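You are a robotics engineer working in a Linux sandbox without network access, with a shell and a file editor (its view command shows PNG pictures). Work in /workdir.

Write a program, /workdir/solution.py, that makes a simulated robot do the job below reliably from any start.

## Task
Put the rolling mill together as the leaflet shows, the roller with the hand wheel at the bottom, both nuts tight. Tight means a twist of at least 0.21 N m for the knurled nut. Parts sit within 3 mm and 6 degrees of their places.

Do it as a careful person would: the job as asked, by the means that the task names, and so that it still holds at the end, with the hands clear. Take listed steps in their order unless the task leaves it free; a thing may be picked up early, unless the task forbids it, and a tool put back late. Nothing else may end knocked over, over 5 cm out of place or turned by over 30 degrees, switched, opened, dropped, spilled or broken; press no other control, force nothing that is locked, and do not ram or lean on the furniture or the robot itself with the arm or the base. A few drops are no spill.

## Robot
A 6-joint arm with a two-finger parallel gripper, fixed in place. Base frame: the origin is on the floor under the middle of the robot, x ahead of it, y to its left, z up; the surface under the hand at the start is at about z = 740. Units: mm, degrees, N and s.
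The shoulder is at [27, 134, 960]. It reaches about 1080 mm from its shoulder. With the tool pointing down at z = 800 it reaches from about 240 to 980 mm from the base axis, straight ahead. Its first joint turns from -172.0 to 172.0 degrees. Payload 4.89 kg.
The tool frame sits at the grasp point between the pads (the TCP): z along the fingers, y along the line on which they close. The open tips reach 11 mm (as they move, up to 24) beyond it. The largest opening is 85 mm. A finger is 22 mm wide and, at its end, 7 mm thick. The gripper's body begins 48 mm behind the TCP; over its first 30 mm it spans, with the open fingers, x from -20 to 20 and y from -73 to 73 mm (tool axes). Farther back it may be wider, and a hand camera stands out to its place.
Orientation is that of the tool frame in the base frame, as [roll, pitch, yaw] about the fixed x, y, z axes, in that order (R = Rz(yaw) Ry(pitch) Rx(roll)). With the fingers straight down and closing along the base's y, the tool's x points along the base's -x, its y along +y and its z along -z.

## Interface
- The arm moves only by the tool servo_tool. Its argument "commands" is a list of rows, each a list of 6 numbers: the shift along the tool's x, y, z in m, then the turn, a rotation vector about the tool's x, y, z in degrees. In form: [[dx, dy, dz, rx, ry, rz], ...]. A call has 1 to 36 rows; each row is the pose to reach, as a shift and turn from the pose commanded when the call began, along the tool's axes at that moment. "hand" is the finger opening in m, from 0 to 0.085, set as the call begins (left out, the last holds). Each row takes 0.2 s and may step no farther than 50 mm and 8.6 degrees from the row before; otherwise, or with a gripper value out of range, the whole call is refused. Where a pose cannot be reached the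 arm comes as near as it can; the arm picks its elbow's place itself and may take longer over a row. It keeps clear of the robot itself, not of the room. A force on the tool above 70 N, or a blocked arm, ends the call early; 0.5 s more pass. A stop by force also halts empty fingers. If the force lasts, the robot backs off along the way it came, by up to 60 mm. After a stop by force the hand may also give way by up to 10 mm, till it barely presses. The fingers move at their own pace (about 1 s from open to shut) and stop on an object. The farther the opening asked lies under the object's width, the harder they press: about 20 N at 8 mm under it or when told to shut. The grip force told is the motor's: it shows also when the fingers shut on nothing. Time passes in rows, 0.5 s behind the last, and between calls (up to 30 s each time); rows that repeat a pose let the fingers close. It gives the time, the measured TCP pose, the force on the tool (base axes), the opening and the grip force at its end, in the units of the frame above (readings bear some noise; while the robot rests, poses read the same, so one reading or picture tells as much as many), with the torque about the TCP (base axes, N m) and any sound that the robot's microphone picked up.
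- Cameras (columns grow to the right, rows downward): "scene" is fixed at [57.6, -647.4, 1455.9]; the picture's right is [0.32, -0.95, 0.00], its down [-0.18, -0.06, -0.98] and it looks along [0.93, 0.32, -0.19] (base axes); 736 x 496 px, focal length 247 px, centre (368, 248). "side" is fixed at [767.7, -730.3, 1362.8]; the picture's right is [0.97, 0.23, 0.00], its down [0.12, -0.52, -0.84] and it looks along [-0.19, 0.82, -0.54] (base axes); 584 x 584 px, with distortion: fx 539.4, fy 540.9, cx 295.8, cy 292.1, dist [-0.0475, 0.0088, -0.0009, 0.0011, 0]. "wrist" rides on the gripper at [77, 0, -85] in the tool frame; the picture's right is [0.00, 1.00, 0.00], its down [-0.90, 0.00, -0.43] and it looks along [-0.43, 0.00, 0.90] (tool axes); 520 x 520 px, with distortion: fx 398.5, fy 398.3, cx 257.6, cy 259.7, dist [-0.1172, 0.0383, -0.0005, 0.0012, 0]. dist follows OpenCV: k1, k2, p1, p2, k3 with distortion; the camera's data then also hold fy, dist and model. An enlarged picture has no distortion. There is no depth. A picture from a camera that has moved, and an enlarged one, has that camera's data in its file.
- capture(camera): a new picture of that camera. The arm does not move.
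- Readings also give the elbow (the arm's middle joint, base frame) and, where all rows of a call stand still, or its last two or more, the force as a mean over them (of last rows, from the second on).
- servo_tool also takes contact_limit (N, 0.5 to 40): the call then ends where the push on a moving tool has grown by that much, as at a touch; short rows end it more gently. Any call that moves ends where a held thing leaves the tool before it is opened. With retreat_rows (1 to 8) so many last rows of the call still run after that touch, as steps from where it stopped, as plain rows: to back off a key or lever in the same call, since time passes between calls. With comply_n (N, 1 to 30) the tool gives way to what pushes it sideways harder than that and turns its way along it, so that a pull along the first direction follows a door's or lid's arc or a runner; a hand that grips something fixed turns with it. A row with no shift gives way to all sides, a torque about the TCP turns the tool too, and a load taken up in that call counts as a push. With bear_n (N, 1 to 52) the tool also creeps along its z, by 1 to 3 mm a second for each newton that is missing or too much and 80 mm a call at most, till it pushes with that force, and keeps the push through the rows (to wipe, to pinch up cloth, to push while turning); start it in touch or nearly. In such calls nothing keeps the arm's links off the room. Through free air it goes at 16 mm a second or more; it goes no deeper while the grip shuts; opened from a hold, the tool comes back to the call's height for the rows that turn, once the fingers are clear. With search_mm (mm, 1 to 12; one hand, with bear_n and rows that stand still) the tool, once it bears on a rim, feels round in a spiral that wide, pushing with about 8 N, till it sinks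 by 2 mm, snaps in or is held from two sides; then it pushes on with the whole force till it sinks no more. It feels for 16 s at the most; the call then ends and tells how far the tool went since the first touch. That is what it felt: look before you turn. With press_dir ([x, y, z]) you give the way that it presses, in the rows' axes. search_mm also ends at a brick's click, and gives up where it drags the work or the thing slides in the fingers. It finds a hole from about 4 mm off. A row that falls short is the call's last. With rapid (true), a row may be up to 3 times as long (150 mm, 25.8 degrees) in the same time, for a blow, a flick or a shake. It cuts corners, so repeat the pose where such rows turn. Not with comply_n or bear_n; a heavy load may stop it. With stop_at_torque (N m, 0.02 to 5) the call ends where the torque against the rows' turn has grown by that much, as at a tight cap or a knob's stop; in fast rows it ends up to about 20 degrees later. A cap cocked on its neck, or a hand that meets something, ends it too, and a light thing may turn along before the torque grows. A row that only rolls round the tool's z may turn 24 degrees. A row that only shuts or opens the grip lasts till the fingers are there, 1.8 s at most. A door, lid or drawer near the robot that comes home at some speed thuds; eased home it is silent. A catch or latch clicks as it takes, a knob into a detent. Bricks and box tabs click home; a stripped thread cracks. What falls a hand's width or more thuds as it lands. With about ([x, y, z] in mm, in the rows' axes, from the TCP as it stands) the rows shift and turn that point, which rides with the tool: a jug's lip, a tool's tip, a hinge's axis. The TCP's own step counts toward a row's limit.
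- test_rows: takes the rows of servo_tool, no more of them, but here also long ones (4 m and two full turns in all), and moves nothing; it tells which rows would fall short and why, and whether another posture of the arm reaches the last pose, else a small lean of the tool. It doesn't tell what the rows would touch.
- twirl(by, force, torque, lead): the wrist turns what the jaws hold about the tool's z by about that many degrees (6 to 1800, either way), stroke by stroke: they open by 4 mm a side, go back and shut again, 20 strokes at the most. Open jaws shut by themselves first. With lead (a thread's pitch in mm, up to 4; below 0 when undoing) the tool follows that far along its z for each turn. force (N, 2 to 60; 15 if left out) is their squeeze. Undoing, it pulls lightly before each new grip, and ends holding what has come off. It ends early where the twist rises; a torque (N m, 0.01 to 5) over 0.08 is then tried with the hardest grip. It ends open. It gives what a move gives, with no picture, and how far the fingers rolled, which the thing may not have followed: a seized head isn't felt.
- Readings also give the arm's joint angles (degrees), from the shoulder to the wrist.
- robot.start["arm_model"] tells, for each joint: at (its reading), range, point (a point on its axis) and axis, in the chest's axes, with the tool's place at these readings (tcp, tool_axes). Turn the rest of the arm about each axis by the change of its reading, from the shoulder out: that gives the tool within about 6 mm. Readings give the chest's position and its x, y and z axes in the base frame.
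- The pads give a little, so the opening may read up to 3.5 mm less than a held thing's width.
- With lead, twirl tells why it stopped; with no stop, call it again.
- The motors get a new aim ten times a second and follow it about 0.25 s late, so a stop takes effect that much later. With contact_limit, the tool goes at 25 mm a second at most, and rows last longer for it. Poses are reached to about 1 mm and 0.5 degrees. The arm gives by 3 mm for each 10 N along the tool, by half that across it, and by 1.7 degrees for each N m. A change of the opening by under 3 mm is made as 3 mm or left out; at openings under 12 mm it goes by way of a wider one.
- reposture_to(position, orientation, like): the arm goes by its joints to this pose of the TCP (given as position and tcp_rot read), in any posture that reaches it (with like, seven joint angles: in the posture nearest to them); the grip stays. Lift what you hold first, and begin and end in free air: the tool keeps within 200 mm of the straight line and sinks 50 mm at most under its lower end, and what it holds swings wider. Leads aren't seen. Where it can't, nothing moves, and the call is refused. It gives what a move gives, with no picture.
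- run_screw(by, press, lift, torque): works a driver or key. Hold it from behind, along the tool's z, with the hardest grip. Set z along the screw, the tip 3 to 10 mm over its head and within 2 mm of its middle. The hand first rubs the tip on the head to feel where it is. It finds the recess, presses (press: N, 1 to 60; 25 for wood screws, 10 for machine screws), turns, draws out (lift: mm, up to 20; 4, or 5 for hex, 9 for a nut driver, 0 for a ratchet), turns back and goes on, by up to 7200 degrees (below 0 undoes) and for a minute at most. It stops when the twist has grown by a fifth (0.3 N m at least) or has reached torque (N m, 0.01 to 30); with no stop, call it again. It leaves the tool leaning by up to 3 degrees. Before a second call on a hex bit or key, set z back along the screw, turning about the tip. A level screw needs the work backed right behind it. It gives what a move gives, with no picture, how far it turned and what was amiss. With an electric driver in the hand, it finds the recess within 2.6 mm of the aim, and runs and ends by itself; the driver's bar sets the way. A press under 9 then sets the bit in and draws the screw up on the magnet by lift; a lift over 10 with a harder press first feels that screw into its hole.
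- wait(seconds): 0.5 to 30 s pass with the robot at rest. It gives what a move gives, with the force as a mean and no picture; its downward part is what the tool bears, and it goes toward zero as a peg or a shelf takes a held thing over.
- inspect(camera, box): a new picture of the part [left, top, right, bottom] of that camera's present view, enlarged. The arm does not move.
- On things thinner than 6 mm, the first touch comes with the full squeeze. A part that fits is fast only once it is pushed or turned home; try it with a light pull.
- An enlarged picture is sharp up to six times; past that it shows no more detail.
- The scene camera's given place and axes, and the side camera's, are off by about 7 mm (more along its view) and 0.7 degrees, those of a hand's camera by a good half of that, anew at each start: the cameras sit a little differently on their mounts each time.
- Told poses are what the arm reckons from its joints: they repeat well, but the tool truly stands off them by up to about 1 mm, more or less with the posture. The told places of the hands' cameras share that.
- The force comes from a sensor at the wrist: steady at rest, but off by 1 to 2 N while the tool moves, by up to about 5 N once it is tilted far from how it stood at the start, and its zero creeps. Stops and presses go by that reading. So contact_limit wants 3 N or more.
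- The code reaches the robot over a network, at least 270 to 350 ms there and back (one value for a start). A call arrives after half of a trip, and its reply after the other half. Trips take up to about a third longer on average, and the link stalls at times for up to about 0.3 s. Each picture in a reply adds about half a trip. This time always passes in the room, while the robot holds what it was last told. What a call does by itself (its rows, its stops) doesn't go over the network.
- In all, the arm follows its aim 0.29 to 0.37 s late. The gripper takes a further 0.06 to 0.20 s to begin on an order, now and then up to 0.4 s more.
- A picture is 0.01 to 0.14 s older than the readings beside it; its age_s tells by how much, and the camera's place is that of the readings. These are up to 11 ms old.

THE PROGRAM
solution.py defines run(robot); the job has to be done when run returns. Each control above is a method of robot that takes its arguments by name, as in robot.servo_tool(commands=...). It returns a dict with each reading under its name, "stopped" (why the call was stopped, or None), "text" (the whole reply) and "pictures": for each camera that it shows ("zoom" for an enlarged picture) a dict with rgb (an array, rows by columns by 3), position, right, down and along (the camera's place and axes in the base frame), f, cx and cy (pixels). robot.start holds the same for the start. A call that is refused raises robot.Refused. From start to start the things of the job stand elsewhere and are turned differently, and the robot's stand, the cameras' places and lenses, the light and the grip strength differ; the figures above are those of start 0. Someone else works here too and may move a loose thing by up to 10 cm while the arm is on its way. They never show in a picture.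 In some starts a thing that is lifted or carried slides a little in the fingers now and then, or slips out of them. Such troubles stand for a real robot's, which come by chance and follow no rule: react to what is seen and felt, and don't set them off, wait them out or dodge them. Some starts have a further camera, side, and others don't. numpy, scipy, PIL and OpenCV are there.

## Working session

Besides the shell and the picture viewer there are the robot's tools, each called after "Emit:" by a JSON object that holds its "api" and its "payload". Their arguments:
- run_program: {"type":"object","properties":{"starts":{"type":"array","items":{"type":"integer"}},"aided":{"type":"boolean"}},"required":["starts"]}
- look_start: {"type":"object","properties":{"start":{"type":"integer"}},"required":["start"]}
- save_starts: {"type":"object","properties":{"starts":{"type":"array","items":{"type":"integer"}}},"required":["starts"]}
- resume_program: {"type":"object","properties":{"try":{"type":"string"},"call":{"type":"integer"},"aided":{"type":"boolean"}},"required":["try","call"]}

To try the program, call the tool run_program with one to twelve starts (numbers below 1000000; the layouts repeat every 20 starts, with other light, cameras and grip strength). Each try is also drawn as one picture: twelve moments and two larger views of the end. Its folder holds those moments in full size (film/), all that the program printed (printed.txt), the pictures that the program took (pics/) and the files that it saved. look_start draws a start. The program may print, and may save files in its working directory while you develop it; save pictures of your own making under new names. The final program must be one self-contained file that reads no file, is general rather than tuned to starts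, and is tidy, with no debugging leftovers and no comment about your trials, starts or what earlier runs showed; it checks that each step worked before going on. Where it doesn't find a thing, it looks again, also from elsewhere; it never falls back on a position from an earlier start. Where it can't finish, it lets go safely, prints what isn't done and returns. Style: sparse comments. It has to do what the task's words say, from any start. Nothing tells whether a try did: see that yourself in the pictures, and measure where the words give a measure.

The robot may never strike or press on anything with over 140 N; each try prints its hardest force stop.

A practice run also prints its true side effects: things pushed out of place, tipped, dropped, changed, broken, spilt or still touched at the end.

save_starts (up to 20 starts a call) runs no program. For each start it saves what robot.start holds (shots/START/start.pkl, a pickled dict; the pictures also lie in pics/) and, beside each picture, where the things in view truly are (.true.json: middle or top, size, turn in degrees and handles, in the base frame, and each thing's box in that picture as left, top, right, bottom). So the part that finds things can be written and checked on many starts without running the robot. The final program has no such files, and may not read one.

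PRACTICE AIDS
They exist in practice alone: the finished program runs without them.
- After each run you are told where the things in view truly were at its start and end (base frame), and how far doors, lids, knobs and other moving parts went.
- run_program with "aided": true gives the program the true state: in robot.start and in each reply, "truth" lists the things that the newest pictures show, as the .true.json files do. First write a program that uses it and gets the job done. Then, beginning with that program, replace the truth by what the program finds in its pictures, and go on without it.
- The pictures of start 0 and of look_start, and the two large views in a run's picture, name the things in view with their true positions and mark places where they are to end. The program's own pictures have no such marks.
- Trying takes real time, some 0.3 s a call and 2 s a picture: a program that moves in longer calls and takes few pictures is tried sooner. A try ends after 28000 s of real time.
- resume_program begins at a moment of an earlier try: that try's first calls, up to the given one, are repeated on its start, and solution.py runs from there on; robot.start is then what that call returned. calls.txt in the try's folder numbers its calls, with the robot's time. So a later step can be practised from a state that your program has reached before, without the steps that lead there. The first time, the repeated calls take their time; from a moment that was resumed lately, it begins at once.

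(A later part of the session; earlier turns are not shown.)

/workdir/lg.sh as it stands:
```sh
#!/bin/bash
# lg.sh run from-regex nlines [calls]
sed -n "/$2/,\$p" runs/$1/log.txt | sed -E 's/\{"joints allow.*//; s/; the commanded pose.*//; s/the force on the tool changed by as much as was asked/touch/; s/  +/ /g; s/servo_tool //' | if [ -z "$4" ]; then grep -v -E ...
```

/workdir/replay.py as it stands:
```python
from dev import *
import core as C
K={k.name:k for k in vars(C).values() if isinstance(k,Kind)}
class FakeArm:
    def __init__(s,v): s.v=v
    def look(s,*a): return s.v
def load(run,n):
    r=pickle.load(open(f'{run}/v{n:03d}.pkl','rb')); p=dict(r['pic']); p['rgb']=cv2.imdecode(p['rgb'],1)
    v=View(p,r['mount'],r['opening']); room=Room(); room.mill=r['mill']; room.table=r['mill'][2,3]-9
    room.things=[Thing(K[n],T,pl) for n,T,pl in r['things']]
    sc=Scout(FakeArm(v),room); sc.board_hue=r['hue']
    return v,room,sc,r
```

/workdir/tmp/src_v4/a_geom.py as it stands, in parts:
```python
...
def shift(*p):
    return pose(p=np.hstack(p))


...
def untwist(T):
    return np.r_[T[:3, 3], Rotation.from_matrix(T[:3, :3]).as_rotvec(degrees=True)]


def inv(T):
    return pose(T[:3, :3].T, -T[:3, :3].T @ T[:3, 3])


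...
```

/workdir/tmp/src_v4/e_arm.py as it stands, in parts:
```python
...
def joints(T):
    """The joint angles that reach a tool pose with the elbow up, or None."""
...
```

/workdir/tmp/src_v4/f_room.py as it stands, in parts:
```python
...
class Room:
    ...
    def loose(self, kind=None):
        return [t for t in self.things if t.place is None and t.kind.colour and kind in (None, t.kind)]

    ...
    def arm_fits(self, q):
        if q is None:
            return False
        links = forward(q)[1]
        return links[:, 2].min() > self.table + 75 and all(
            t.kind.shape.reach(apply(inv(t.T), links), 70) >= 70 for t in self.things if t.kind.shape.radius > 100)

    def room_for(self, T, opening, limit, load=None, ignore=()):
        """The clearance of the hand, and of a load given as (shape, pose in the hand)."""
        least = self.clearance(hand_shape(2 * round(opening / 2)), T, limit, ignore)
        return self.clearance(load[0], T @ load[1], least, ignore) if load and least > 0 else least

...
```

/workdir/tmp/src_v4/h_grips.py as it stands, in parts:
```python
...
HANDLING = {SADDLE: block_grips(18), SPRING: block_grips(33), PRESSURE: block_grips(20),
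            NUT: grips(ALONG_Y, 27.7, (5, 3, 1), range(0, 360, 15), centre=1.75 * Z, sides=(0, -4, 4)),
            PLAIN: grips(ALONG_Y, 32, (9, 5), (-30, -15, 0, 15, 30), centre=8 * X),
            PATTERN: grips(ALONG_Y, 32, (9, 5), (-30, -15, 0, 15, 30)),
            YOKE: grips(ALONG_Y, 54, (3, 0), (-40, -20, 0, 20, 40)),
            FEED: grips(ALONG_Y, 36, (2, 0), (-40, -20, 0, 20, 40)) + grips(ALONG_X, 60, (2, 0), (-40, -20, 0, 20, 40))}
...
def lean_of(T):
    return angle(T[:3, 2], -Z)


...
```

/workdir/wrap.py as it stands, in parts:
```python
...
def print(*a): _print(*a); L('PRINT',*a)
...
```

Emit:
{"api": "run_program", "payload": {"starts": [144,145,146,147,148,149,150,151,152,153,154,155]}}

```text
start 144: the program ran to its end; ended at 980 s after 315 calls; force stops 0; side effects: none; picture: runs/013_start144/film.png
truly, at the start (base frame, mm): bronze saddle middle [523.0, 67.0, 758.0], turned 178.0 degrees; bronze saddle middle [684.0, 239.0, 755.0], turned 167.0 degrees; spring block middle [486.0, -55.0, 750.0], turned -31.0 degrees; spring block middle [849.0, 7.0, 765.0], turned 105.0 degrees; pressure block middle [795.0, -121.0, 759.0], turned -59.0 degrees; pressure block middle [718.0, 151.0, 759.0], turned -141.0 degrees; plain roller middle [505.0, 333.0, 780.0], turned -136.0 degrees; pattern roller middle [436.0, 281.0, 780.0], turned -135.0 degrees; mill yoke middle [390.0, 206.0, 764.0], turned -45.0 degrees; feed table middle [723.0, -98.0, 763.0], turned -45.0 degrees; knurled nut middle [658.0, -57.0, 756.0], turned 5.0 degrees; knurled nut middle [653.0, -151.0, 756.0], turned 173.0 degrees; mill frame middle [599.0, 146.0, 808.0], turned -45.0 degrees; beige job board middle [574.0, 122.0, 760.0], turned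 -45.0 degrees; rolling mill leaflet middle [787.0, 323.0, 873.0], turned -46.0 degrees
truly, at the end (base frame, mm): bronze saddle middle [576.0, 183.0, 788.0], turned 135.0 degrees; bronze saddle middle [636.0, 123.0, 788.0], turned 135.0 degrees; spring block middle [577.0, 184.0, 813.0], turned -45.0 degrees; spring block middle [636.0, 124.0, 813.0], turned 135.0 degrees; pressure block middle [636.0, 124.0, 840.0], turned -45.0 degrees; pressure block middle [576.0, 184.0, 840.0], turned -45.0 degrees; plain roller middle [614.0, 145.0, 796.0], turned -147.0 degrees; pattern roller middle [606.0, 154.0, 829.0], turned -137.0 degrees; mill yoke middle [606.0, 154.0, 856.0], turned -45.0 degrees; feed table middle [577.0, 124.0, 809.0], turned -45.0 degrees; knurled nut middle [590.0, 197.0, 868.0], turned 13.0 degrees; knurled nut middle [622.0, 110.0, 868.0], turned 171.0 degrees; mill frame middle [599.0, 146.0, 808.0], turned -45.0 degrees; beige job board middle [574.0, 122.0, 760.0], turned -45.0 degrees; rolling mill leaflet middle [787.0, 323.0, 873.0], turned -46.0 degrees
Starting the step anew: the fingers did not get hold of the bronze saddle.
Nut tight: 0.32 N m.
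Nut tight: 0.33 N m.
The mill is put together.

start 145: the program ran to its end; ended at 1146 s after 327 calls; force stops 0; side effects: none; picture: runs/013_start145/film.png
truly, at the start (base frame, mm): bronze saddle middle [950.0, -189.0, 756.0], turned 76.0 degrees; bronze saddle middle [809.0, -4.0, 758.0], turned 116.0 degrees; spring block middle [581.0, -91.0, 765.0], turned 90.0 degrees; spring block middle [884.0, -1.0, 765.0], turned -141.0 degrees; pressure block middle [718.0, -103.0, 759.0], turned -124.0 degrees; pressure block middle [871.0, 49.0, 755.0], turned -35.0 degrees; plain roller middle [611.0, 227.0, 780.0], turned -136.0 degrees; pattern roller middle [542.0, 175.0, 780.0], turned -135.0 degrees; mill yoke middle [496.0, 100.0, 764.0], turned -45.0 degrees; feed table middle [829.0, -204.0, 763.0], turned -45.0 degrees; knurled nut middle [728.0, -173.0, 756.0], turned 165.0 degrees; knurled nut middle [746.0, -250.0, 756.0], turned 41.0 degrees; mill frame middle [705.0, 40.0, 808.0], turned -45.0 degrees; beige job board middle [680.0, 16.0, 760.0], turned -45.0 degrees
truly, at the end (base frame, mm): bronze saddle middle [742.0, 18.0, 788.0], turned 135.0 degrees; bronze saddle middle [683.0, 77.0, 788.0], turned 134.0 degrees; spring block middle [682.0, 77.0, 813.0], turned 135.0 degrees; spring block middle [741.0, 18.0, 813.0], turned 135.0 degrees; pressure block middle [682.0, 77.0, 840.0], turned -45.0 degrees; pressure block middle [742.0, 17.0, 840.0], turned -46.0 degrees; plain roller middle [720.0, 39.0, 796.0], turned -148.0 degrees; pattern roller middle [712.0, 47.0, 829.0], turned -137.0 degrees; mill yoke middle [712.0, 48.0, 856.0], turned -45.0 degrees; feed table middle [682.0, 18.0, 809.0], turned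 -46.0 degrees; knurled nut middle [696.0, 91.0, 868.0], turned 171.0 degrees; knurled nut middle [728.0, 4.0, 868.0], turned 48.0 degrees; mill frame middle [705.0, 40.0, 808.0], turned -45.0 degrees; beige job board middle [680.0, 16.0, 760.0], turned -45.0 degrees; rolling mill leaflet middle [883.0, 235.0, 873.0], turned -44.0 degrees
Nut tight: 0.28 N m.
Nut tight: 0.29 N m.
The mill is put together.

start 146: the program ran to its end; ended at 1002 s after 322 calls; force stops 0; side effects: none; picture: runs/013_start146/film.png
truly, at the start (base frame, mm): bronze saddle middle [663.0, -91.0, 758.0], turned 81.0 degrees; bronze saddle middle [1044.0, -51.0, 755.0], turned 178.0 degrees; spring block middle [882.0, -277.0, 765.0], turned 142.0 degrees; spring block middle [917.0, 35.0, 765.0], turned -95.0 degrees; pressure block middle [790.0, -175.0, 759.0], turned 40.0 degrees; pressure block middle [933.0, -45.0, 759.0], turned -56.0 degrees; plain roller middle [681.0, 227.0, 780.0], turned -136.0 degrees; pattern roller middle [613.0, 175.0, 780.0], turned -135.0 degrees; mill yoke middle [567.0, 100.0, 764.0], turned -45.0 degrees; feed table middle [899.0, -204.0, 763.0], turned -45.0 degrees; knurled nut middle [842.0, -93.0, 756.0], turned 40.0 degrees; knurled nut middle [844.0, -251.0, 756.0], turned 57.0 degrees
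truly, at the end (base frame, mm): bronze saddle middle [753.0, 77.0, 788.0], turned 135.0 degrees; bronze saddle middle [812.0, 18.0, 788.0], turned -45.0 degrees; spring block middle [812.0, 18.0, 813.0], turned 135.0 degrees; spring block middle [753.0, 77.0, 813.0], turned -45.0 degrees; pressure block middle [812.0, 18.0, 840.0], turned -45.0 degrees; pressure block middle [753.0, 77.0, 840.0], turned -45.0 degrees; plain roller middle [791.0, 39.0, 796.0], turned -147.0 degrees; pattern roller middle [783.0, 48.0, 829.0], turned -135.0 degrees; mill yoke middle [783.0, 47.0, 856.0], turned -45.0 degrees; feed table middle [753.0, 18.0, 809.0], turned -45.0 degrees; knurled nut middle [767.0, 91.0, 868.0], turned 54.0 degrees; knurled nut middle [799.0, 4.0, 868.0], turned 47.0 degrees; mill frame middle [776.0, 40.0, 808.0], turned -45.0 degrees; beige job board middle [751.0, 16.0, 760.0], turned -45.0 degrees; rolling mill leaflet middle [908.0, 279.0, 873.0], turned -40.0 degrees
Starting the step anew: the bronze saddle slipped out of the fingers.
Starting the step anew: the spring block slipped out of the fingers.
Starting the step anew: the pressure block slipped out of the fingers.
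Nut tight: 0.33 N m.
Nut tight: 0.33 N m.
The mill is put together.

start 147: the program ran to its end; ended at 1157 s after 522 calls; force stops 0; side effects: none; picture: runs/013_start147/film.png
truly, at the start (base frame, mm): bronze saddle middle [294.0, -487.0, 758.0], turned 61.0 degrees; bronze saddle middle [616.0, -666.0, 750.0], turned 18.0 degrees; spring block middle [334.0, -610.0, 765.0], turned 89.0 degrees; spring block middle [615.0, -601.0, 756.0], turned -80.0 degrees; pressure block middle [310.0, -804.0, 759.0], turned 120.0 degrees; pressure block middle [667.0, -767.0, 750.0], turned 131.0 degrees; plain roller middle [542.0, -321.0, 780.0], turned 179.0 degrees; pattern roller middle [457.0, -310.0, 780.0], turned -180.0 degrees; mill yoke middle [372.0, -330.0, 764.0], turned -90.0 degrees; feed table middle [392.0, -780.0, 763.0], turned -90.0 degrees; knurled nut middle [365.0, -662.0, 756.0], turned -45.0 degrees; knurled nut middle [336.0, -732.0, 756.0], turned -102.0 degrees
truly, at the end (base frame, mm): bronze saddle middle [487.0, -478.0, 788.0], turned 90.0 degrees; bronze saddle middle [487.0, -562.0, 788.0], turned 90.0 degrees; spring block middle [487.0, -562.0, 813.0], turned 90.0 degrees; spring block middle [487.0, -478.0, 813.0], turned -90.0 degrees; pressure block middle [487.0, -478.0, 840.0], turned 90.0 degrees; pressure block middle [667.0, -767.0, 750.0], turned 131.0 degrees; plain roller middle [487.0, -531.0, 796.0], turned 169.0 degrees; pattern roller middle [487.0, -520.0, 829.0], turned 179.0 degrees; mill yoke middle [372.0, -330.0, 764.0], turned -90.0 degrees; feed table middle [392.0, -780.0, 763.0], turned -90.0 degrees; knurled nut middle [365.0, -662.0, 756.0], turned -45.0 degrees;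 knurled nut middle [336.0, -732.0, 756.0], turned -102.0 degrees; mill frame middle [477.0, -520.0, 808.0], turned -90.0 degrees; beige job board middle [442.0, -520.0, 760.0], turned -90.0 degrees; rolling mill leaflet middle [742.0, -520.0, 873.0], turned -90.0 degrees
Starting the step anew: the bronze saddle slipped out of the fingers.
Starting the step anew: no pressure block was found that the hand has room to take.
Starting the step anew: no pressure block was found that the hand has room to take.
Starting the step anew: no pressure block was found that the hand has room to take.
Starting the step anew: no pressure block was found that the hand has room to take.
Starting the step anew: no pressure block was found that the hand has room to take.
Starting the step anew: no pressure block was found that the hand has room to take.
Starting the step anew: no pressure block was found that the hand has room to take.
Stopped: the pressure block could not be fitted. Not fitted: pressure block, yoke, knurled nut, knurled nut, feed table.

start 148: the program ran to its end; ended at 995 s after 321 calls; force stops 0; side effects: none; picture: runs/013_start148/film.png
truly, at the start (base frame, mm): bronze saddle middle [535.0, 81.0, 758.0], turned 117.0 degrees; bronze saddle middle [994.0, -76.0, 755.0], turned -65.0 degrees; spring block middle [663.0, -175.0, 765.0], turned -8.0 degrees; spring block middle [870.0, 61.0, 756.0], turned 27.0 degrees; pressure block middle [858.0, -149.0, 759.0], turned 7.0 degrees; pressure block middle [764.0, 142.0, 759.0], turned 87.0 degrees; plain roller middle [575.0, 262.0, 780.0], turned -136.0 degrees; pattern roller middle [507.0, 210.0, 780.0], turned -135.0 degrees; mill yoke middle [461.0, 136.0, 764.0], turned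 -45.0 degrees; feed table middle [793.0, -168.0, 763.0], turned -45.0 degrees; knurled nut middle [667.0, -90.0, 756.0], turned 156.0 degrees; knurled nut middle [736.0, -132.0, 756.0], turned -67.0 degrees
truly, at the end (base frame, mm): bronze saddle middle [647.0, 113.0, 788.0], turned 135.0 degrees; bronze saddle middle [707.0, 53.0, 788.0], turned 136.0 degrees; spring block middle [706.0, 53.0, 813.0], turned -45.0 degrees; spring block middle [647.0, 112.0, 813.0], turned 135.0 degrees; pressure block middle [707.0, 53.0, 840.0], turned -45.0 degrees; pressure block middle [647.0, 112.0, 840.0], turned 135.0 degrees; plain roller middle [685.0, 75.0, 796.0], turned -147.0 degrees; pattern roller middle [677.0, 83.0, 829.0], turned -137.0 degrees; mill yoke middle [677.0, 83.0, 856.0], turned -45.0 degrees; feed table middle [648.0, 53.0, 809.0], turned -45.0 degrees; knurled nut middle [661.0, 126.0, 868.0], turned 160.0 degrees; knurled nut middle [693.0, 40.0, 868.0], turned -92.0 degrees; mill frame middle [670.0, 76.0, 808.0], turned -45.0 degrees; beige job board middle [645.0, 51.0, 760.0], turned -45.0 degrees; rolling mill leaflet middle [847.0, 270.0, 873.0], turned -45.0 degrees
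Starting the step anew: the spring block slipped out of the fingers.
Starting the step anew: the pressure block slipped out of the fingers.
Starting the step anew: the pressure block slipped out of the fingers.
Nut tight: 0.36 N m.
Nut tight: 0.38 N m.
The mill is put together.

start 149: the program ran to its end; ended at 909 s after 280 calls; force stops 0; side effects: none; picture: runs/013_start149/film.png
truly, at the start (base frame, mm): bronze saddle middle [611.0, -88.0, 758.0], turned -69.0 degrees; bronze saddle middle [868.0, -99.0, 758.0], turned -102.0 degrees; spring block middle [798.0, -332.0, 765.0], turned 133.0 degrees; spring block middle [707.0, 113.0, 765.0], turned -83.0 degrees; pressure block middle [762.0, -295.0, 759.0], turned -14.0 degrees; pressure block middle [961.0, -185.0, 755.0], turned 78.0 degrees; plain roller middle [575.0, 191.0, 780.0], turned -136.0 degrees; pattern roller middle [507.0, 139.0, 780.0], turned -135.0 degrees; mill yoke middle [461.0, 65.0, 764.0], turned -45.0 degrees; feed table middle [793.0, -239.0, 763.0], turned -45.0 degrees; knurled nut middle [721.0, -169.0, 756.0], turned 136.0 degrees; knurled nut middle [661.0, -260.0, 752.0], turned 165.0 degrees; rolling mill leaflet middle [778.0, 245.0, 873.0], turned -46.0 degrees; mill frame middle [670.0, 5.0, 808.0], turned -45.0 degrees; beige job board middle [645.0, -20.0, 760.0], turned -45.0 degrees
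truly, at the end (base frame, mm): bronze saddle middle [647.0, 42.0, 788.0], turned -45.0 degrees; bronze saddle middle [706.0, -18.0, 788.0], turned -45.0 degrees; spring block middle [707.0, -18.0, 813.0], turned 135.0 degrees; spring block middle [648.0, 42.0, 813.0], turned -46.0 degrees; pressure block middle [647.0, 42.0, 840.0], turned -45.0 degrees; pressure block middle [706.0, -18.0, 840.0], turned 134.0 degrees; plain roller middle [685.0, 3.0, 796.0], turned -148.0 degrees; pattern roller middle [677.0, 12.0, 829.0], turned -138.0 degrees; mill yoke middle [677.0, 11.0, 856.0], turned -45.0 degrees; feed table middle [647.0, -17.0, 809.0], turned -45.0 degrees; knurled nut middle [661.0, 55.0, 868.0], turned 140.0 degrees; knurled nut middle [693.0, -31.0, 868.0], turned 115.0 degrees; mill frame middle [670.0, 5.0, 808.0], turned -45.0 degrees; beige job board middle [645.0, -20.0, 760.0], turned -45.0 degrees; rolling mill leaflet middle [778.0, 245.0, 873.0], turned -46.0 degrees
Nut tight: 0.44 N m.
Nut tight: 0.47 N m.
The mill is put together.

start 150: the program ran to its end; ended at 1097 s after 349 calls; force stops 0; side effects: none; picture: runs/013_start150/film.png
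truly, at the start (base frame, mm): bronze saddle middle [565.0, 95.0, 758.0], turned -8.0 degrees; bronze saddle middle [871.0, 141.0, 749.0], turned -140.0 degrees; spring block middle [687.0, -16.0, 765.0], turned -136.0 degrees; spring block middle [800.0, 201.0, 761.0], turned -15.0 degrees; pressure block middle [713.0, -165.0, 755.0], turned -40.0 degrees; pressure block middle [757.0, 264.0, 750.0], turned -100.0 degrees; plain roller middle [611.0, 297.0, 780.0], turned -136.0 degrees; pattern roller middle [542.0, 245.0, 780.0], turned -135.0 degrees; mill yoke middle [496.0, 171.0, 764.0], turned -45.0 degrees; feed table middle [829.0, -133.0, 763.0], turned -45.0 degrees; knurled nut middle [646.0, -101.0, 753.0], turned -37.0 degrees; knurled nut middle [758.0, -37.0, 756.0], turned -80.0 degrees; mill frame middle [705.0, 111.0, 808.0], turned -45.0 degrees; beige job board middle [680.0, 86.0, 760.0], turned -45.0 degrees
truly, at the end (base frame, mm): bronze saddle middle [682.0, 148.0, 788.0], turned -45.0 degrees; bronze saddle middle [742.0, 89.0, 788.0], turned -45.0 degrees; spring block middle [742.0, 88.0, 813.0], turned 135.0 degrees; spring block middle [682.0, 148.0, 813.0], turned -45.0 degrees; pressure block middle [742.0, 88.0, 840.0], turned -44.0 degrees; pressure block middle [682.0, 148.0, 840.0], turned 135.0 degrees; plain roller middle [720.0, 110.0, 796.0], turned -147.0 degrees; pattern roller middle [712.0, 118.0, 829.0], turned -135.0 degrees; mill yoke middle [712.0, 118.0, 856.0], turned -45.0 degrees; feed table middle [683.0, 89.0, 809.0], turned -45.0 degrees; knurled nut middle [728.0, 75.0, 868.0], turned -131.0 degrees; knurled nut middle [696.0, 161.0, 868.0], turned -72.0 degrees; mill frame middle [705.0, 111.0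, 808.0], turned -45.0 degrees; beige job board middle [680.0, 86.0, 760.0], turned -45.0 degrees; rolling mill leaflet middle [892.0, 298.0, 873.0], turned -45.0 degrees
Nut tight: 0.34 N m.
Starting the step anew: the knurled nut slipped out of the fingers.
Starting the step anew: the knurled nut slipped out of the fingers.
Nut tight: 0.34 N m.
The mill is put together.

start 151: the program ran to its end; ended at 1016 s after 315 calls; force stops 0; side effects: none; picture: runs/013_start151/film.png
truly, at the start (base frame, mm): bronze saddle middle [681.0, -59.0, 758.0], turned 139.0 degrees; bronze saddle middle [1030.0, -191.0, 753.0], turned 152.0 degrees; spring block middle [743.0, -265.0, 761.0], turned 123.0 degrees; spring block middle [935.0, 20.0, 750.0], turned 128.0 degrees; pressure block middle [729.0, -217.0, 759.0], turned 99.0 degrees; pressure block middle [827.0, 111.0, 750.0], turned 69.0 degrees; plain roller middle [646.0, 191.0, 780.0], turned -136.0 degrees; pattern roller middle [578.0, 139.0, 780.0], turned -135.0 degrees; mill yoke middle [532.0, 65.0, 764.0], turned -45.0 degrees; feed table middle [864.0, -239.0, 763.0], turned -45.0 degrees; knurled nut middle [784.0, -151.0, 756.0], turned -150.0 degrees; knurled nut middle [781.0, -307.0, 753.0], turned 23.0 degrees
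truly, at the end (base frame, mm): bronze saddle middle [718.0, 42.0, 788.0], turned 135.0 degrees; bronze saddle middle [777.0, -18.0, 788.0], turned 135.0 degrees; spring block middle [777.0, -18.0, 813.0], turned 135.0 degrees; spring block middle [718.0, 41.0, 813.0], turned -45.0 degrees; pressure block middle [777.0, -18.0, 840.0], turned 135.0 degrees; pressure block middle [718.0, 42.0, 840.0], turned 135.0 degrees; plain roller middle [756.0, 4.0, 796.0], turned -148.0 degrees; pattern roller middle [747.0, 12.0, 829.0], turned -137.0 degrees; mill yoke middle [748.0, 12.0, 856.0], turned -45.0 degrees; feed table middle [718.0, -17.0, 809.0], turned -45.0 degrees; knurled nut middle [731.0, 55.0, 868.0], turned -146.0 degrees; knurled nut middle [764.0, -31.0, 868.0], turned 61.0 degrees; mill frame middle [740.0, 5.0, 808.0], turned -45.0 degrees; beige job board middle [716.0, -20.0, 760.0], turned -45.0 degrees; rolling mill leaflet middle [919.0, 208.0, 873.0], turned -46.0 degrees
Nut tight: 0.41 N m.
Nut tight: 0.35 N m.
The mill is put together.

start 152: the program ran to its end; ended at 945 s after 279 calls; force stops 0; side effects: none; picture: runs/013_start152/film.png
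truly, at the start (base frame, mm): bronze saddle middle [703.0, -170.0, 758.0], turned -57.0 degrees; bronze saddle middle [1060.0, -45.0, 749.0], turned 142.0 degrees; spring block middle [890.0, -301.0, 765.0], turned 13.0 degrees; spring block middle [926.0, -37.0, 765.0], turned 96.0 degrees; pressure block middle [725.0, -110.0, 759.0], turned 21.0 degrees; pressure block middle [884.0, 55.0, 750.0], turned -106.0 degrees; plain roller middle [646.0, 191.0, 780.0], turned -136.0 degrees; pattern roller middle [578.0, 139.0, 780.0], turned -135.0 degrees; mill yoke middle [532.0, 65.0, 764.0], turned -45.0 degrees; feed table middle [864.0, -239.0, 763.0], turned -45.0 degrees; knurled nut middle [729.0, -257.0, 752.0], turned 171.0 degrees; knurled nut middle [817.0, -312.0, 756.0], turned 73.0 degrees; mill frame middle [740.0, 5.0, 808.0], turned -45.0 degrees; beige job board middle [716.0, -20.0, 760.0], turned -45.0 degrees
truly, at the end (base frame, mm): bronze saddle middle [718.0, 42.0, 788.0], turned -45.0 degrees; bronze saddle middle [777.0, -17.0, 788.0], turned -45.0 degrees; spring block middle [777.0, -18.0, 813.0], turned -45.0 degrees; spring block middle [718.0, 41.0, 813.0], turned 135.0 degrees; pressure block middle [717.0, 42.0, 840.0], turned 135.0 degrees; pressure block middle [777.0, -18.0, 840.0], turned -44.0 degrees; plain roller middle [755.0, 5.0, 796.0], turned -147.0 degrees; pattern roller middle [747.0, 12.0, 829.0], turned -137.0 degrees; mill yoke middle [747.0, 12.0, 856.0], turned -45.0 degrees; feed table middle [718.0, -18.0, 809.0], turned -45.0 degrees; knurled nut middle [731.0, 55.0, 868.0], turned 108.0 degrees; knurled nut middle [764.0, -31.0, 868.0], turned 56.0 degrees; mill frame middle [740.0, 5.0, 808.0], turned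 -45.0 degrees; beige job board middle [716.0, -20.0, 760.0], turned -45.0 degrees; rolling mill leaflet middle [928.0, 192.0, 873.0], turned -45.0 degrees
Nut tight: 0.38 N m.
Nut tight: 0.45 N m.
The mill is put together.

start 153: the program ran to its end; ended at 976 s after 312 calls; force stops 0; side effects: none; picture: runs/013_start153/film.png
truly, at the start (base frame, mm): bronze saddle middle [563.0, -23.0, 758.0], turned 149.0 degrees; bronze saddle middle [749.0, 122.0, 749.0], turned 132.0 degrees; spring block middle [518.0, -4.0, 765.0], turned 17.0 degrees; spring block middle [853.0, 15.0, 756.0], turned 24.0 degrees; pressure block middle [683.0, -165.0, 759.0], turned 168.0 degrees; pressure block middle [1010.0, -77.0, 750.0], turned 136.0 degrees; plain roller middle [540.0, 227.0, 780.0], turned -136.0 degrees; pattern roller middle [472.0, 175.0, 780.0], turned -135.0 degrees; mill yoke middle [426.0, 100.0, 764.0], turned -45.0 degrees; feed table middle [758.0, -204.0, 763.0], turned -45.0 degrees; knurled nut middle [547.0, -78.0, 756.0], turned -40.0 degrees; knurled nut middle [623.0, -189.0, 756.0], turned -163.0 degrees
truly, at the end (base frame, mm): bronze saddle middle [612.0, 77.0, 788.0], turned 135.0 degrees; bronze saddle middle [671.0, 18.0, 788.0], turned 136.0 degrees; spring block middle [612.0, 77.0, 813.0], turned 135.0 degrees; spring block middle [671.0, 17.0, 813.0], turned -45.0 degrees; pressure block middle [612.0, 77.0, 840.0], turned 135.0 degrees; pressure block middle [671.0, 17.0, 840.0], turned 135.0 degrees; plain roller middle [649.0, 39.0, 796.0], turned -147.0 degrees; pattern roller middle [641.0, 48.0, 829.0], turned -137.0 degrees; mill yoke middle [641.0, 48.0, 856.0], turned -45.0 degrees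; feed table middle [612.0, 18.0, 809.0], turned -45.0 degrees; knurled nut middle [625.0, 90.0, 868.0], turned -78.0 degrees; knurled nut middle [658.0, 4.0, 868.0], turned 175.0 degrees; mill frame middle [634.0, 40.0, 808.0], turned -45.0 degrees; beige job board middle [610.0, 16.0, 760.0], turned -45.0 degrees; rolling mill leaflet middle [821.0, 227.0, 873.0], turned -45.0 degrees
Starting the step anew: the spring block is no longer where it was.
Starting the step anew: the pressure block slipped out of the fingers.
Starting the step anew: the knurled nut slipped out of the fingers.
Starting the step anew: the knurled nut is no longer where it was.
Nut tight: 0.36 N m.
Nut tight: 0.35 N m.
The mill is put together.

start 154: the program ran to its end; ended at 936 s after 281 calls; force stops 0; side effects: none; picture: runs/013_start154/film.png
truly, at the start (base frame, mm): bronze saddle middle [694.0, -164.0, 758.0], turned 157.0 degrees; bronze saddle middle [921.0, 6.0, 753.0], turned -122.0 degrees; spring block middle [776.0, -140.0, 765.0], turned 157.0 degrees; spring block middle [836.0, -34.0, 765.0], turned -151.0 degrees; pressure block middle [909.0, -171.0, 759.0], turned -176.0 degrees; pressure block middle [1021.0, -85.0, 750.0], turned -93.0 degrees; plain roller middle [611.0, 227.0, 780.0], turned -136.0 degrees; pattern roller middle [542.0, 175.0, 780.0], turned -135.0 degrees; mill yoke middle [496.0, 100.0, 764.0], turned -45.0 degrees; feed table middle [829.0, -204.0, 763.0], turned -45.0 degrees; knurled nut middle [621.0, -124.0, 756.0], turned 64.0 degrees; knurled nut middle [727.0, -206.0, 756.0], turned 26.0 degrees; mill frame middle [705.0, 40.0, 808.0], turned -45.0 degrees; beige job board middle [680.0, 16.0,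 760.0], turned -45.0 degrees
truly, at the end (base frame, mm): bronze saddle middle [682.0, 77.0, 788.0], turned 136.0 degrees; bronze saddle middle [742.0, 18.0, 788.0], turned -45.0 degrees; spring block middle [742.0, 18.0, 813.0], turned 135.0 degrees; spring block middle [683.0, 77.0, 813.0], turned -45.0 degrees; pressure block middle [683.0, 77.0, 840.0], turned -45.0 degrees; pressure block middle [742.0, 18.0, 840.0], turned 135.0 degrees; plain roller middle [721.0, 39.0, 796.0], turned -147.0 degrees; pattern roller middle [712.0, 47.0, 829.0], turned -138.0 degrees; mill yoke middle [712.0, 47.0, 856.0], turned -45.0 degrees; feed table middle [683.0, 18.0, 809.0], turned -45.0 degrees; knurled nut middle [696.0, 90.0, 868.0], turned 73.0 degrees; knurled nut middle [728.0, 4.0, 868.0], turned 4.0 degrees; mill frame middle [705.0, 40.0, 808.0], turned -45.0 degrees; beige job board middle [680.0, 16.0, 760.0], turned -45.0 degrees; rolling mill leaflet middle [858.0, 256.0, 873.0], turned -42.0 degrees
Nut tight: 0.41 N m.
Nut tight: 0.34 N m.
The mill is put together.

start 155: the program ran to its end; ended at 857 s after 258 calls; force stops 0; side effects: none; picture: runs/013_start155/film.png
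truly, at the start (base frame, mm): bronze saddle middle [632.0, -129.0, 758.0], turned -31.0 degrees; bronze saddle middle [851.0, 27.0, 758.0], turned -98.0 degrees; spring block middle [581.0, 37.0, 765.0], turned 8.0 degrees; spring block middle [928.0, 7.0, 756.0], turned -57.0 degrees; pressure block middle [822.0, -272.0, 759.0], turned -102.0 degrees; pressure block middle [902.0, -71.0, 759.0], turned -156.0 degrees; plain roller middle [611.0, 227.0, 780.0], turned -136.0 degrees; pattern roller middle [542.0, 175.0, 780.0], turned -135.0 degrees; mill yoke middle [496.0, 100.0, 764.0], turned -45.0 degrees; feed table middle [829.0, -204.0, 763.0], turned -45.0 degrees; knurled nut middle [664.0, -190.0, 753.0], turned -11.0 degrees; knurled nut middle [699.0, -231.0, 751.0], turned 126.0 degrees; mill frame middle [705.0, 40.0, 808.0], turned -45.0 degrees; beige job board middle [680.0, 16.0, 760.0], turned -45.0 degrees
truly, at the end (base frame, mm): bronze saddle middle [742.0, 18.0, 788.0], turned -45.0 degrees; bronze saddle middle [683.0, 77.0, 788.0], turned -45.0 degrees; spring block middle [683.0, 77.0, 813.0], turned 135.0 degrees; spring block middle [742.0, 18.0, 813.0], turned -45.0 degrees; pressure block middle [742.0, 18.0, 840.0], turned -45.0 degrees; pressure block middle [683.0, 77.0, 840.0], turned -46.0 degrees; plain roller middle [720.0, 39.0, 796.0], turned -147.0 degrees; pattern roller middle [713.0, 47.0, 829.0], turned -137.0 degrees; mill yoke middle [712.0, 47.0, 856.0], turned -45.0 degrees; feed table middle [683.0, 18.0, 809.0], turned -45.0 degrees; knurled nut middle [696.0, 91.0, 868.0], turned -74.0 degrees; knurled nut middle [728.0, 4.0, 868.0], turned 53.0 degrees; mill frame middle [705.0, 40.0, 808.0], turned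 -45.0 degrees; beige job board middle [680.0, 16.0, 760.0], turned -45.0 degrees; rolling mill leaflet middle [895.0, 226.0, 873.0], turned -44.0 degrees
Nut tight: 0.43 N m.
Nut tight: 0.33 N m.
The mill is put together.
```

```bash
cd /workdir && ./lg.sh 013_start147 'calibrate' 400 | grep -n -E "survey|study|TROUBLE|PRINT|refresh|approach|set_down|leads" | cut -c1-330 | head -70; grep -A1 "^survey: \[" runs/013_start147/log.txt | head -3 | sed 's/\\n/\n/g' | cut -c1-100 | head -20
```

```text
20:survey: 
33:refresh: True [ -33.46 -192.41 9.59 0.04 -0.03 -28.87] v30 bronze saddle=0.94
34:approach: bronze saddle direct w=20.8 open=36.8 cost=0 lean=0
37:PRINT Starting the step anew: the bronze saddle slipped out of the fingers.
39:survey: 
42:refresh: True [ -34.41 -203.01 6.14 6.99 -27.82 146.24] v42 bronze saddle=0.92
43:approach: bronze saddle direct w=20.8 open=36.8 cost=0 lean=21
51:refresh: True [146.51 129.53 2.68 -82.08 59.85 82. ] v59 bronze saddle=0.94
52:approach: bronze saddle rest [ 0. 90. 0.] w=32 open=48 cost=0 lean=0
54:leads_on: True [ -30. -150. 10.4 -83.78 58.44 83.7 ]
57:set_down: [ -30. -150. 10.4 -83.78 58.44 83.7 ]
58:refresh: True [ -29.73 -150.41 10.36 -83.89 58.35 83.81] v72 bronze saddle=0.95
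59:approach: bronze saddle rest [0. 0. 0.] w=32 open=48 cost=24 lean=30
61:leads_on: True [ -29.99 -149.99 9. 0.15 -0.07 -49.95]
64:set_down: [ -29.99 -149.99 9. 0.15 -0.07 -49.95]
65:refresh: True [ -30.28 -149.39 8.89 0.15 -0.07 -49.81] v84 bronze saddle=0.93
66:approach: bronze saddle direct w=20.8 open=36.8 cost=0 lean=0
74:refresh: True [-209.21 55.02 30.26 0.08 -0.39 -0.09] v101 plain roller=0.64
75:approach: plain roller direct w=32 open=48 cost=0 lean=0
82:refresh: True [ 81.26 128.42 7.81 0.23 0.03 -169.83] v116 spring block=0.95
83:approach: spring block direct w=20.8 open=36.8 cost=0 lean=0
96:refresh: True [ 90.13 -152.41 16.1 0.12 -0.33 178.94] v139 spring block=0.95
97:approach: spring block direct w=20.8 open=36.8 cost=0 lean=0
104:refresh: True [-210.02 -29.63 30.65 0.35 -0.28 179.99] v154 pattern roller=0.83
105:approach: pattern roller direct w=32 open=48 cost=0 lean=0
112:refresh: True [ 284.74 -176.11 10.52 0.27 -0.01 -149.74] v169 pressure block=0.95
113:approach: pressure block direct w=20.8 open=36.8 cost=0 lean=0
122:refresh: True [246.56 179.59 -0.06 0.09 0.05 40.98] v188 pressure block=0.94
123:study: [246.56 179.59 -0.06 0.09 0.05 40.98]
124:approach: TROUBLE no pressure block was found that the hand has room to take v188 pressure block=0.94
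125:PRINT Starting the step anew: no pressure block was found that the hand has room to take.
129:survey: 
132:refresh: True [-189.28 -114.38 14.65 0.56 -0.74 -179.93] v205 yoke=0.91
133:refresh: False [-139.86 -98.8 2.38 78.07 -20.29 23.8 ] v206 pressure block=0.14
134:study: [-139.86 -98.8 2.38 78.07 -20.29 23.8 ]
135:refresh: True [247.69 180.1 1.95 0.05 -0.19 40.96] v208 pressure block=0.94
136:study: [247.69 180.1 1.95 0.05 -0.19 40.96]
137:approach: TROUBLE no pressure block was found that the hand has room to take v208 pressure block=0.94
138:PRINT Starting the step anew: no pressure block was found that the hand has room to take.
148:survey: 
152:refresh: False [ -0.44 38.19 -1.58 -123.82 -123.74 -7.48] v240 pressure block=1.00
153:study: [ -0.44 38.19 -1.58 -123.82 -123.74 -7.48]
154:refresh: False [-140.24 -98.84 2.59 78.12 -20.24 23.75] v242 pressure block=0.48
155:refresh: True [-189.46 -114.44 15.09 -0.36 -0.07 179.99] v243 yoke=0.97
156:study: [-140.24 -98.84 2.59 78.12 -20.24 23.75]
157:refresh: True [247.43 179.96 2.32 0.11 -0.13 40.95] v245 pressure block=0.95
158:study: [247.43 179.96 2.32 0.11 -0.13 40.95]
159:approach: TROUBLE no pressure block was found that the hand has room to take v245 pressure block=0.95
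160:PRINT Starting the step anew: no pressure block was found that the hand has room to take.
188:survey: 
191:refresh: False [ -0.44 38.34 -1.52 -123.82 -123.76 -7.52] v318 pressure block=0.49
192:study: [ -0.44 38.34 -1.52 -123.82 -123.76 -7.52]
193:refresh: True [247.47 179.98 2.09 0.11 -0.16 40.99] v320 pressure block=0.95
194:study: [247.47 179.98 2.09 0.11 -0.16 40.99]
195:approach: TROUBLE no pressure block was found that the hand has room to take v320 pressure block=0.95
196:PRINT Starting the step anew: no pressure block was found that the hand has room to take.
216:survey: 
219:refresh: False [ -0.2 38.43 -1.46 -123.85 -123.75 -7.53] v384 pressure block=0.53
220:study: [ -0.2 38.43 -1.46 -123.85 -123.75 -7.53]
221:refresh: True [247.66 179.91 2.46 0.1 -0.17 40.95] v386 pressure block=0.95
222:study: [247.66 179.91 2.46 0.1 -0.17 40.95]
223:approach: TROUBLE no pressure block was found that the hand has room to take v386 pressure block=0.95
224:PRINT Starting the step anew: no pressure block was found that the hand has room to take.
245:survey: 
248:refresh: False [ -0.36 38.63 -1.61 -123.82 -123.75 -7.55] v453 pressure block=0.49
249:study: [ -0.36 38.63 -1.61 -123.82 -123.75 -7.55]
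250:refresh: True [247.52 180.33 2.18 0.12 -0.18 40.93] v455 pressure block=0.94
251:study: [247.52 180.33 2.18 0.12 -0.18 40.93]
252:approach: TROUBLE no pressure block was found that the hand has room to take v455 pressure block=0.94
253:PRINT Starting the step anew: no pressure block was found that the hand has room to take.
```

View /workdir/runs/013_start147/film.png

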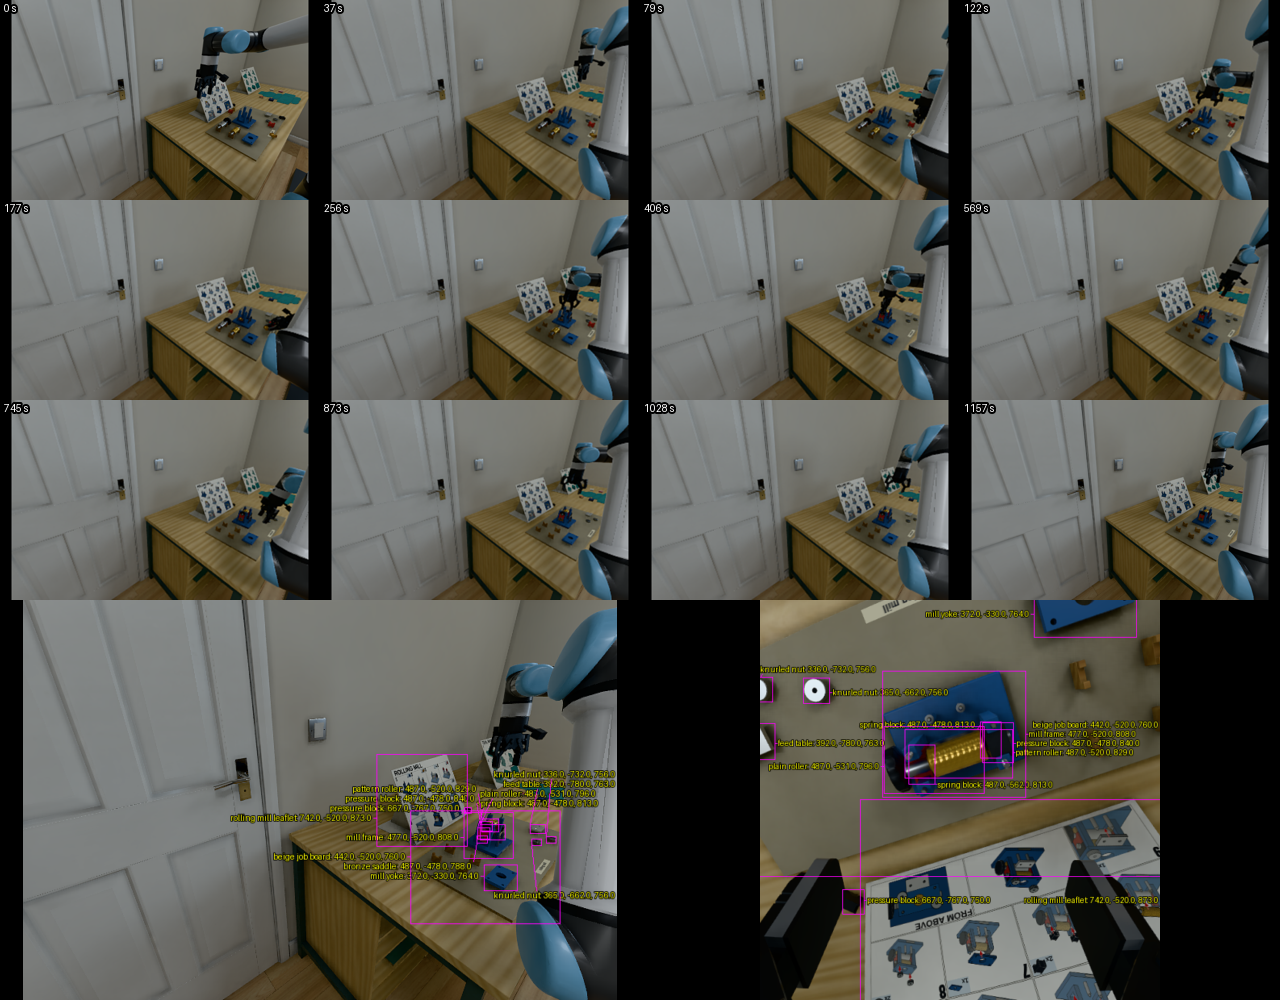

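```bash
cd /workdir && export OMP_NUM_THREADS=1 OPENBLAS_NUM_THREADS=1 && grep -h "find_leaflet" runs/*_start127/log.txt runs/*_start147/log.txt runs/*_start107/log.txt | cut -c1-150; grep -h -E "approach: pressure" runs/*_start127/log.txt runs/*_start107/log.txt; cat > t16.py <<'EOF'
from replay import *
v,room,sc,r=load('runs/013_start147',208)
th=[t for t in room.loose(C.PRESSURE)]
for t in th: print(untwist(inv(room.mill)@t.T), t.at)
thing=min(th,key=lambda t:np.linalg.norm(t.at-[667,-767,750]))
print(room.table, [ (t.kind.name, untwist(inv(room.mill)@t.T)[[0,1,2,5]].round(0)) for t in room.things if t.kind.name in('leaflet','board')])
import itertools
kind=C.PRESSURE
out=[]
for grip,twin in itertools.product(C.HANDLING[kind],kind.twins):
    T=thing.T@twin@grip.tool
    if C.lean_of(T)>70: continue
    q=C.joints(T)
    if q is None: continue
    back=T@shift(-55*Z)
    fits=[room.arm_fits(C.joints(S)) for S in (T,back,shift(40*Z)@T)]
    cl=[round(room.room_for(S,j,6,ignore=[thing]),1) for S,j in [(T,grip.width),(T,grip.width+8),(T@shift(-30*Z),grip.width+8),(back,grip.width+8)]]
    out.append((round(C.lean_of(T)),grip.width,grip.cost,T[:3,2].round(2),q.round(0),fits,cl))
for o in sorted(out,key=lambda o:o[:3]):
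    if o[2]<=12: print(*o)
EOF
python3 t16.py | cut -c1-200 | head -50
```

```text
find_leaflet: [ 31.57 283.45  -9.     0.     0.     0.05] [0.13 0.24] v5 leaflet=0.84
find_leaflet: [ -1.08 161.49  -8.99  -0.    -0.    -0.04] [0.03 0.17] v5 leaflet=0.83
approach: pressure block rest [0. 0. 0.] w=32 open=48 cost=0 lean=15
approach: pressure block rest [0. 0. 0.] w=32 open=48 cost=0 lean=15
approach: pressure block rest [0. 0. 0.] w=32 open=48 cost=24 lean=15
approach: pressure block rest [0. 0. 0.] w=32 open=48 cost=12 lean=30
approach: pressure block direct w=20.8 open=36.8 cost=0 lean=0
approach: pressure block direct w=20.8 open=36.8 cost=0 lean=0
[247.63 180.02   1.65   0.05  -0.19  40.94] [ 665.38 -766.46  748.94]
[-139.86  -98.8     2.38   78.07  -20.29   23.8 ] [ 386.74 -378.85  751.25]
739.3077760900977 [('board', array([ 1.,  0., -0.,  0.])), ('leaflet', array([ -0., 162.,  -9.,   0.]))]
15 32 0 [ 0.17 -0.2  -0.97] [-60.  79.  21. 115.  87. 169.] [True, True, True] [np.float64(-13.6), np.float64(-14.3), np.float64(-5.2), np.float64(3.6)]
15 32 0 [ 0.17 -0.2  -0.97] [-60.  79.  21. 115.  87. -11.] [True, True, True] [np.float64(-13.6), np.float64(-14.3), np.float64(-5.2), np.float64(3.6)]
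15 32 0 [ 0.17 -0.2  -0.97] [-60.  79.  21. 115.  87. -11.] [True, True, True] [np.float64(-13.6), np.float64(-14.3), np.float64(-5.2), np.float64(3.6)]
15 32 0 [ 0.17 -0.2  -0.97] [-60.  79.  21. 115.  87. 169.] [True, True, True] [np.float64(-13.6), np.float64(-14.3), np.float64(-5.2), np.float64(3.6)]
15 32 12 [ 0.17 -0.2  -0.97] [-60.  78.  22. 115.  87. 169.] [True, True, True] [np.float64(-13.6), np.float64(-14.0), np.float64(-5.2), np.float64(4.8)]
15 32 12 [ 0.17 -0.2  -0.97] [-60.  78.  22. 115.  87. -11.] [True, True, True] [np.float64(-13.6), np.float64(-14.0), np.float64(-5.2), np.float64(4.8)]
15 32 12 [ 0.17 -0.2  -0.97] [-60.  78.  22. 115.  87. -11.] [True, True, True] [np.float64(-13.6), np.float64(-14.0), np.float64(-5.2), np.float64(4.8)]
15 32 12 [ 0.17 -0.2  -0.97] [-60.  78.  22. 115.  87. 169.] [True, True, True] [np.float64(-13.6), np.float64(-14.0), np.float64(-5.2), np.float64(4.8)]
30 32 0 [ 0.33 -0.38 -0.87] [-61.  70.  47. 147.  84. 169.] [True, True, True] [np.float64(-12.1), np.float64(-14.2), np.float64(-3.9), np.float64(4.2)]
30 32 0 [ 0.33 -0.38 -0.87] [-61.  70.  47. 147.  84. -11.] [True, True, True] [np.float64(-12.1), np.float64(-14.2), np.float64(-3.9), np.float64(4.2)]
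30 32 0 [ 0.33 -0.38 -0.87] [-61.  70.  47. 147.  84. -11.] [True, True, True] [np.float64(-12.1), np.float64(-14.2), np.float64(-3.9), np.float64(4.2)]
30 32 0 [ 0.33 -0.38 -0.87] [-61.  70.  47. 147.  84. 169.] [True, True, True] [np.float64(-12.1), np.float64(-14.2), np.float64(-3.9), np.float64(4.2)]
30 32 12 [ 0.33 -0.38 -0.87] [-61.  70.  47. 147.  84. 169.] [True, True, True] [np.float64(-11.6), np.float64(-13.7), np.float64(-3.9), np.float64(5.5)]
30 32 12 [ 0.33 -0.38 -0.87] [-61.  70.  47. 147.  84. -11.] [True, True, True] [np.float64(-11.6), np.float64(-13.7), np.float64(-3.9), np.float64(5.5)]
30 32 12 [ 0.33 -0.38 -0.87] [-61.  70.  47. 147.  84. -11.] [True, True, True] [np.float64(-11.6), np.float64(-13.7), np.float64(-3.9), np.float64(5.5)]
30 32 12 [ 0.33 -0.38 -0.87] [-61.  70.  47. 147.  84. 169.] [True, True, True] [np.float64(-11.6), np.float64(-13.7), np.float64(-3.9), np.float64(5.5)]
45 32 0 [ 0.46 -0.53 -0.71] [-62.  70.  58. 172.  81.  -9.] [False, False, False] [np.float64(-13.3), np.float64(-15.3), np.float64(-5.9), 6]
45 32 0 [ 0.46 -0.53 -0.71] [-62.  70.  58. 172.  81.  -9.] [False, False, False] [np.float64(-13.3), np.float64(-15.3), np.float64(-5.9), 6]
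45 32 12 [ 0.46 -0.53 -0.71] [-62.  70.  58. 172.  81.  -9.] [False, False, False] [np.float64(-11.6), np.float64(-13.6), np.float64(-5.5), 6]
45 32 12 [ 0.46 -0.53 -0.71] [-62.  70.  58. 172.  81.  -9.] [False, False, False] [np.float64(-11.6), np.float64(-13.6), np.float64(-5.5), 6]
60 32 0 [ 0.57 -0.65 -0.5 ] [-63.  75.  60. 194.  78.  -7.] [np.False_, False, False] [np.float64(-20.8), np.float64(-20.8), np.float64(-5.8), np.float64(-1.8)]
60 32 0 [ 0.57 -0.65 -0.5 ] [-63.  75.  60. 194.  78.  -7.] [np.False_, False, False] [np.float64(-20.8), np.float64(-20.8), np.float64(-5.8), np.float64(-1.8)]
60 32 12 [ 0.57 -0.65 -0.5 ] [-63.  75.  61. 195.  78.  -7.] [np.False_, False, False] [np.float64(-19.3), np.float64(-19.3), np.float64(-4.3), np.float64(-0.3)]
60 32 12 [ 0.57 -0.65 -0.5 ] [-63.  75.  61. 195.  78.  -7.] [np.False_, False, False] [np.float64(-19.3), np.float64(-19.3), np.float64(-4.3), np.float64(-0.3)]grep: runs/*_start107/log.txt: No such file or directory
grep: runs/*_start107/log.txt: No such file or directory
```

```bash
cd /workdir && ls shots | tr '\n' ' '; echo; ls runs/009_start127 | grep -v -E "^(v|o)[0-9]" ; python3 - <<'EOF'
import json,glob
for s in (7,):
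    seen={}
    for f in glob.glob(f'shots/{s}/pics/*.true.json'):
        d=json.load(open(f))
        d=d if isinstance(d,list) else d.get('things',d)
        for t in d:
            seen[(t['name'],tuple(t.get('middle',t.get('top'))))]=t.get('turn')
    for k,v in seen.items(): print(k,v)
EOF
grep -A12 "^survey: \[" runs/009_start127/log.txt | head -1 | sed 's/\\n/\n/g' | cut -c1-100 | head -14; ./lg.sh 009_start127 'calibrate' 40 | head -40 | cut -c1-120
```

```text
0 1 10 11 12 13 14 15 16 17 18 19 2 3 4 5 6 7 8 9 
calls.txt
film
film.png
log.txt
pics
printed.txt
solution.py
calibrate: True [-0.28 0.79 -0.78 0.05 -0.1 0.37] v2 finger pads=0.74
find_leaflet: [ 31.57 283.45 -9. 0. 0. 0.05] [0.13 0.24] v5 leaflet=0.84
identify: False [ 93.85 189.01 26.85] v8 plain roller=0.27
identify: False [ 93.95 115.1 22.25] v9 
identify: True [261.91 -95.08 10.82] v10 feed table=0.82
identify: False [-27.22 187.67 8.15] v11 knurled nut=0.54 pressure block=0.59
identify: True [ -31.69 -189.35 7.84] v12 knurled nut=0.42 bronze saddle=0.86
identify: True [ 88.6 -150.82 7.89] v13 spring block=0.93
identify: False [-158.24 62.95 8.02] v14 knurled nut=0.44 bronze saddle=0.32 pressure block=0.30
identify: False [-221.95 67.31 8.01] v15 knurled nut=0.31 pressure block=0.49
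identify: False [-147.76 -93.33 7.89] v16 knurled nut=0.47 pressure block=0.49
identify: True [122.63 168.39 8.16] v17 knurled nut=0.62 pressure block=0.54
identify: False [141.97 181.93 8.18] v18 knurled nut=0.57 pressure block=0.52
identify: False [142.08 183.46 8.18] v19 knurled nut=0.57 pressure block=0.52
identify: False [142.19 184.99 8.18] v20 knurled nut=0.42 pressure block=0.53
identify: False [142.31 186.53 8.18] v21 knurled nut=0.39 pressure block=0.52
identify: False [142.42 188.07 8.18] v22 knurled nut=0.40 pressure block=0.52
identify: False [142.53 189.62 8.19] v23 knurled nut=0.41 pressure block=0.50
identify: False [142.65 191.17 8.19] v24 knurled nut=0.39 pressure block=0.51
identify: False [142.76 192.72 8.19] v25 knurled nut=0.38 pressure block=0.39
identify: False [142.88 194.27 8.19] v26 knurled nut=0.37 pressure block=0.58
identify: False [142.99 195.83 8.19] v27 knurled nut=0.37 pressure block=0.43
identify: False [140.53 180.4 8.18] v28 knurled nut=0.33 pressure block=0.52
identify: False [140.65 181.93 8.18] v29 knurled nut=0.58 pressure block=0.54
identify: False [140.76 183.47 8.18] v30 knurled nut=0.60 pressure block=0.53
identify: False [140.87 185. 8.18] v31 knurled nut=0.57 pressure block=0.54
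identify: False [140.98 186.54 8.18] v32 knurled nut=0.39 pressure block=0.52
identify: False [141.09 188.08 8.18] v33 knurled nut=0.38 pressure block=0.51
identify: False [141.21 189.63 8.19] v34 knurled nut=0.37 pressure block=0.51
identify: False [141.32 191.18 8.19] v35 knurled nut=0.41 pressure block=0.50
identify: False [141.43 192.73 8.19] v36 knurled nut=0.42 pressure block=0.43
identify: False [141.54 194.28 8.19] v37 knurled nut=0.37 pressure block=0.47
identify: False [141.66 195.84 8.19] v38 knurled nut=0.40 pressure block=0.44
identify: False [141.77 197.4 8.19] v39 knurled nut=0.42 pressure block=0.47
identify: True [ 279.08 -172.57 7.91] v40 knurled nut=0.45 bronze saddle=0.77 pressure block=0.86
identify: False [139.1 178.89 8.18] v41 knurled nut=0.38 pressure block=0.53
identify: False [139.21 180.41 8.18] v42 knurled nut=0.33 pressure block=0.52
identify: False [139.32 181.94 8.18] v43 knurled nut=0.58 pressure block=0.53
identify: False [139.43 183.48 8.18] v44 knurled nut=0.59 pressure block=0.53
identify: False [139.54 185.01 8.18] v45 knurled nut=0.55 pressure block=0.51Traceback (most recent call last):
  File "<stdin>", line 8, in <module>
TypeError: 'NoneType' object is not iterable
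```

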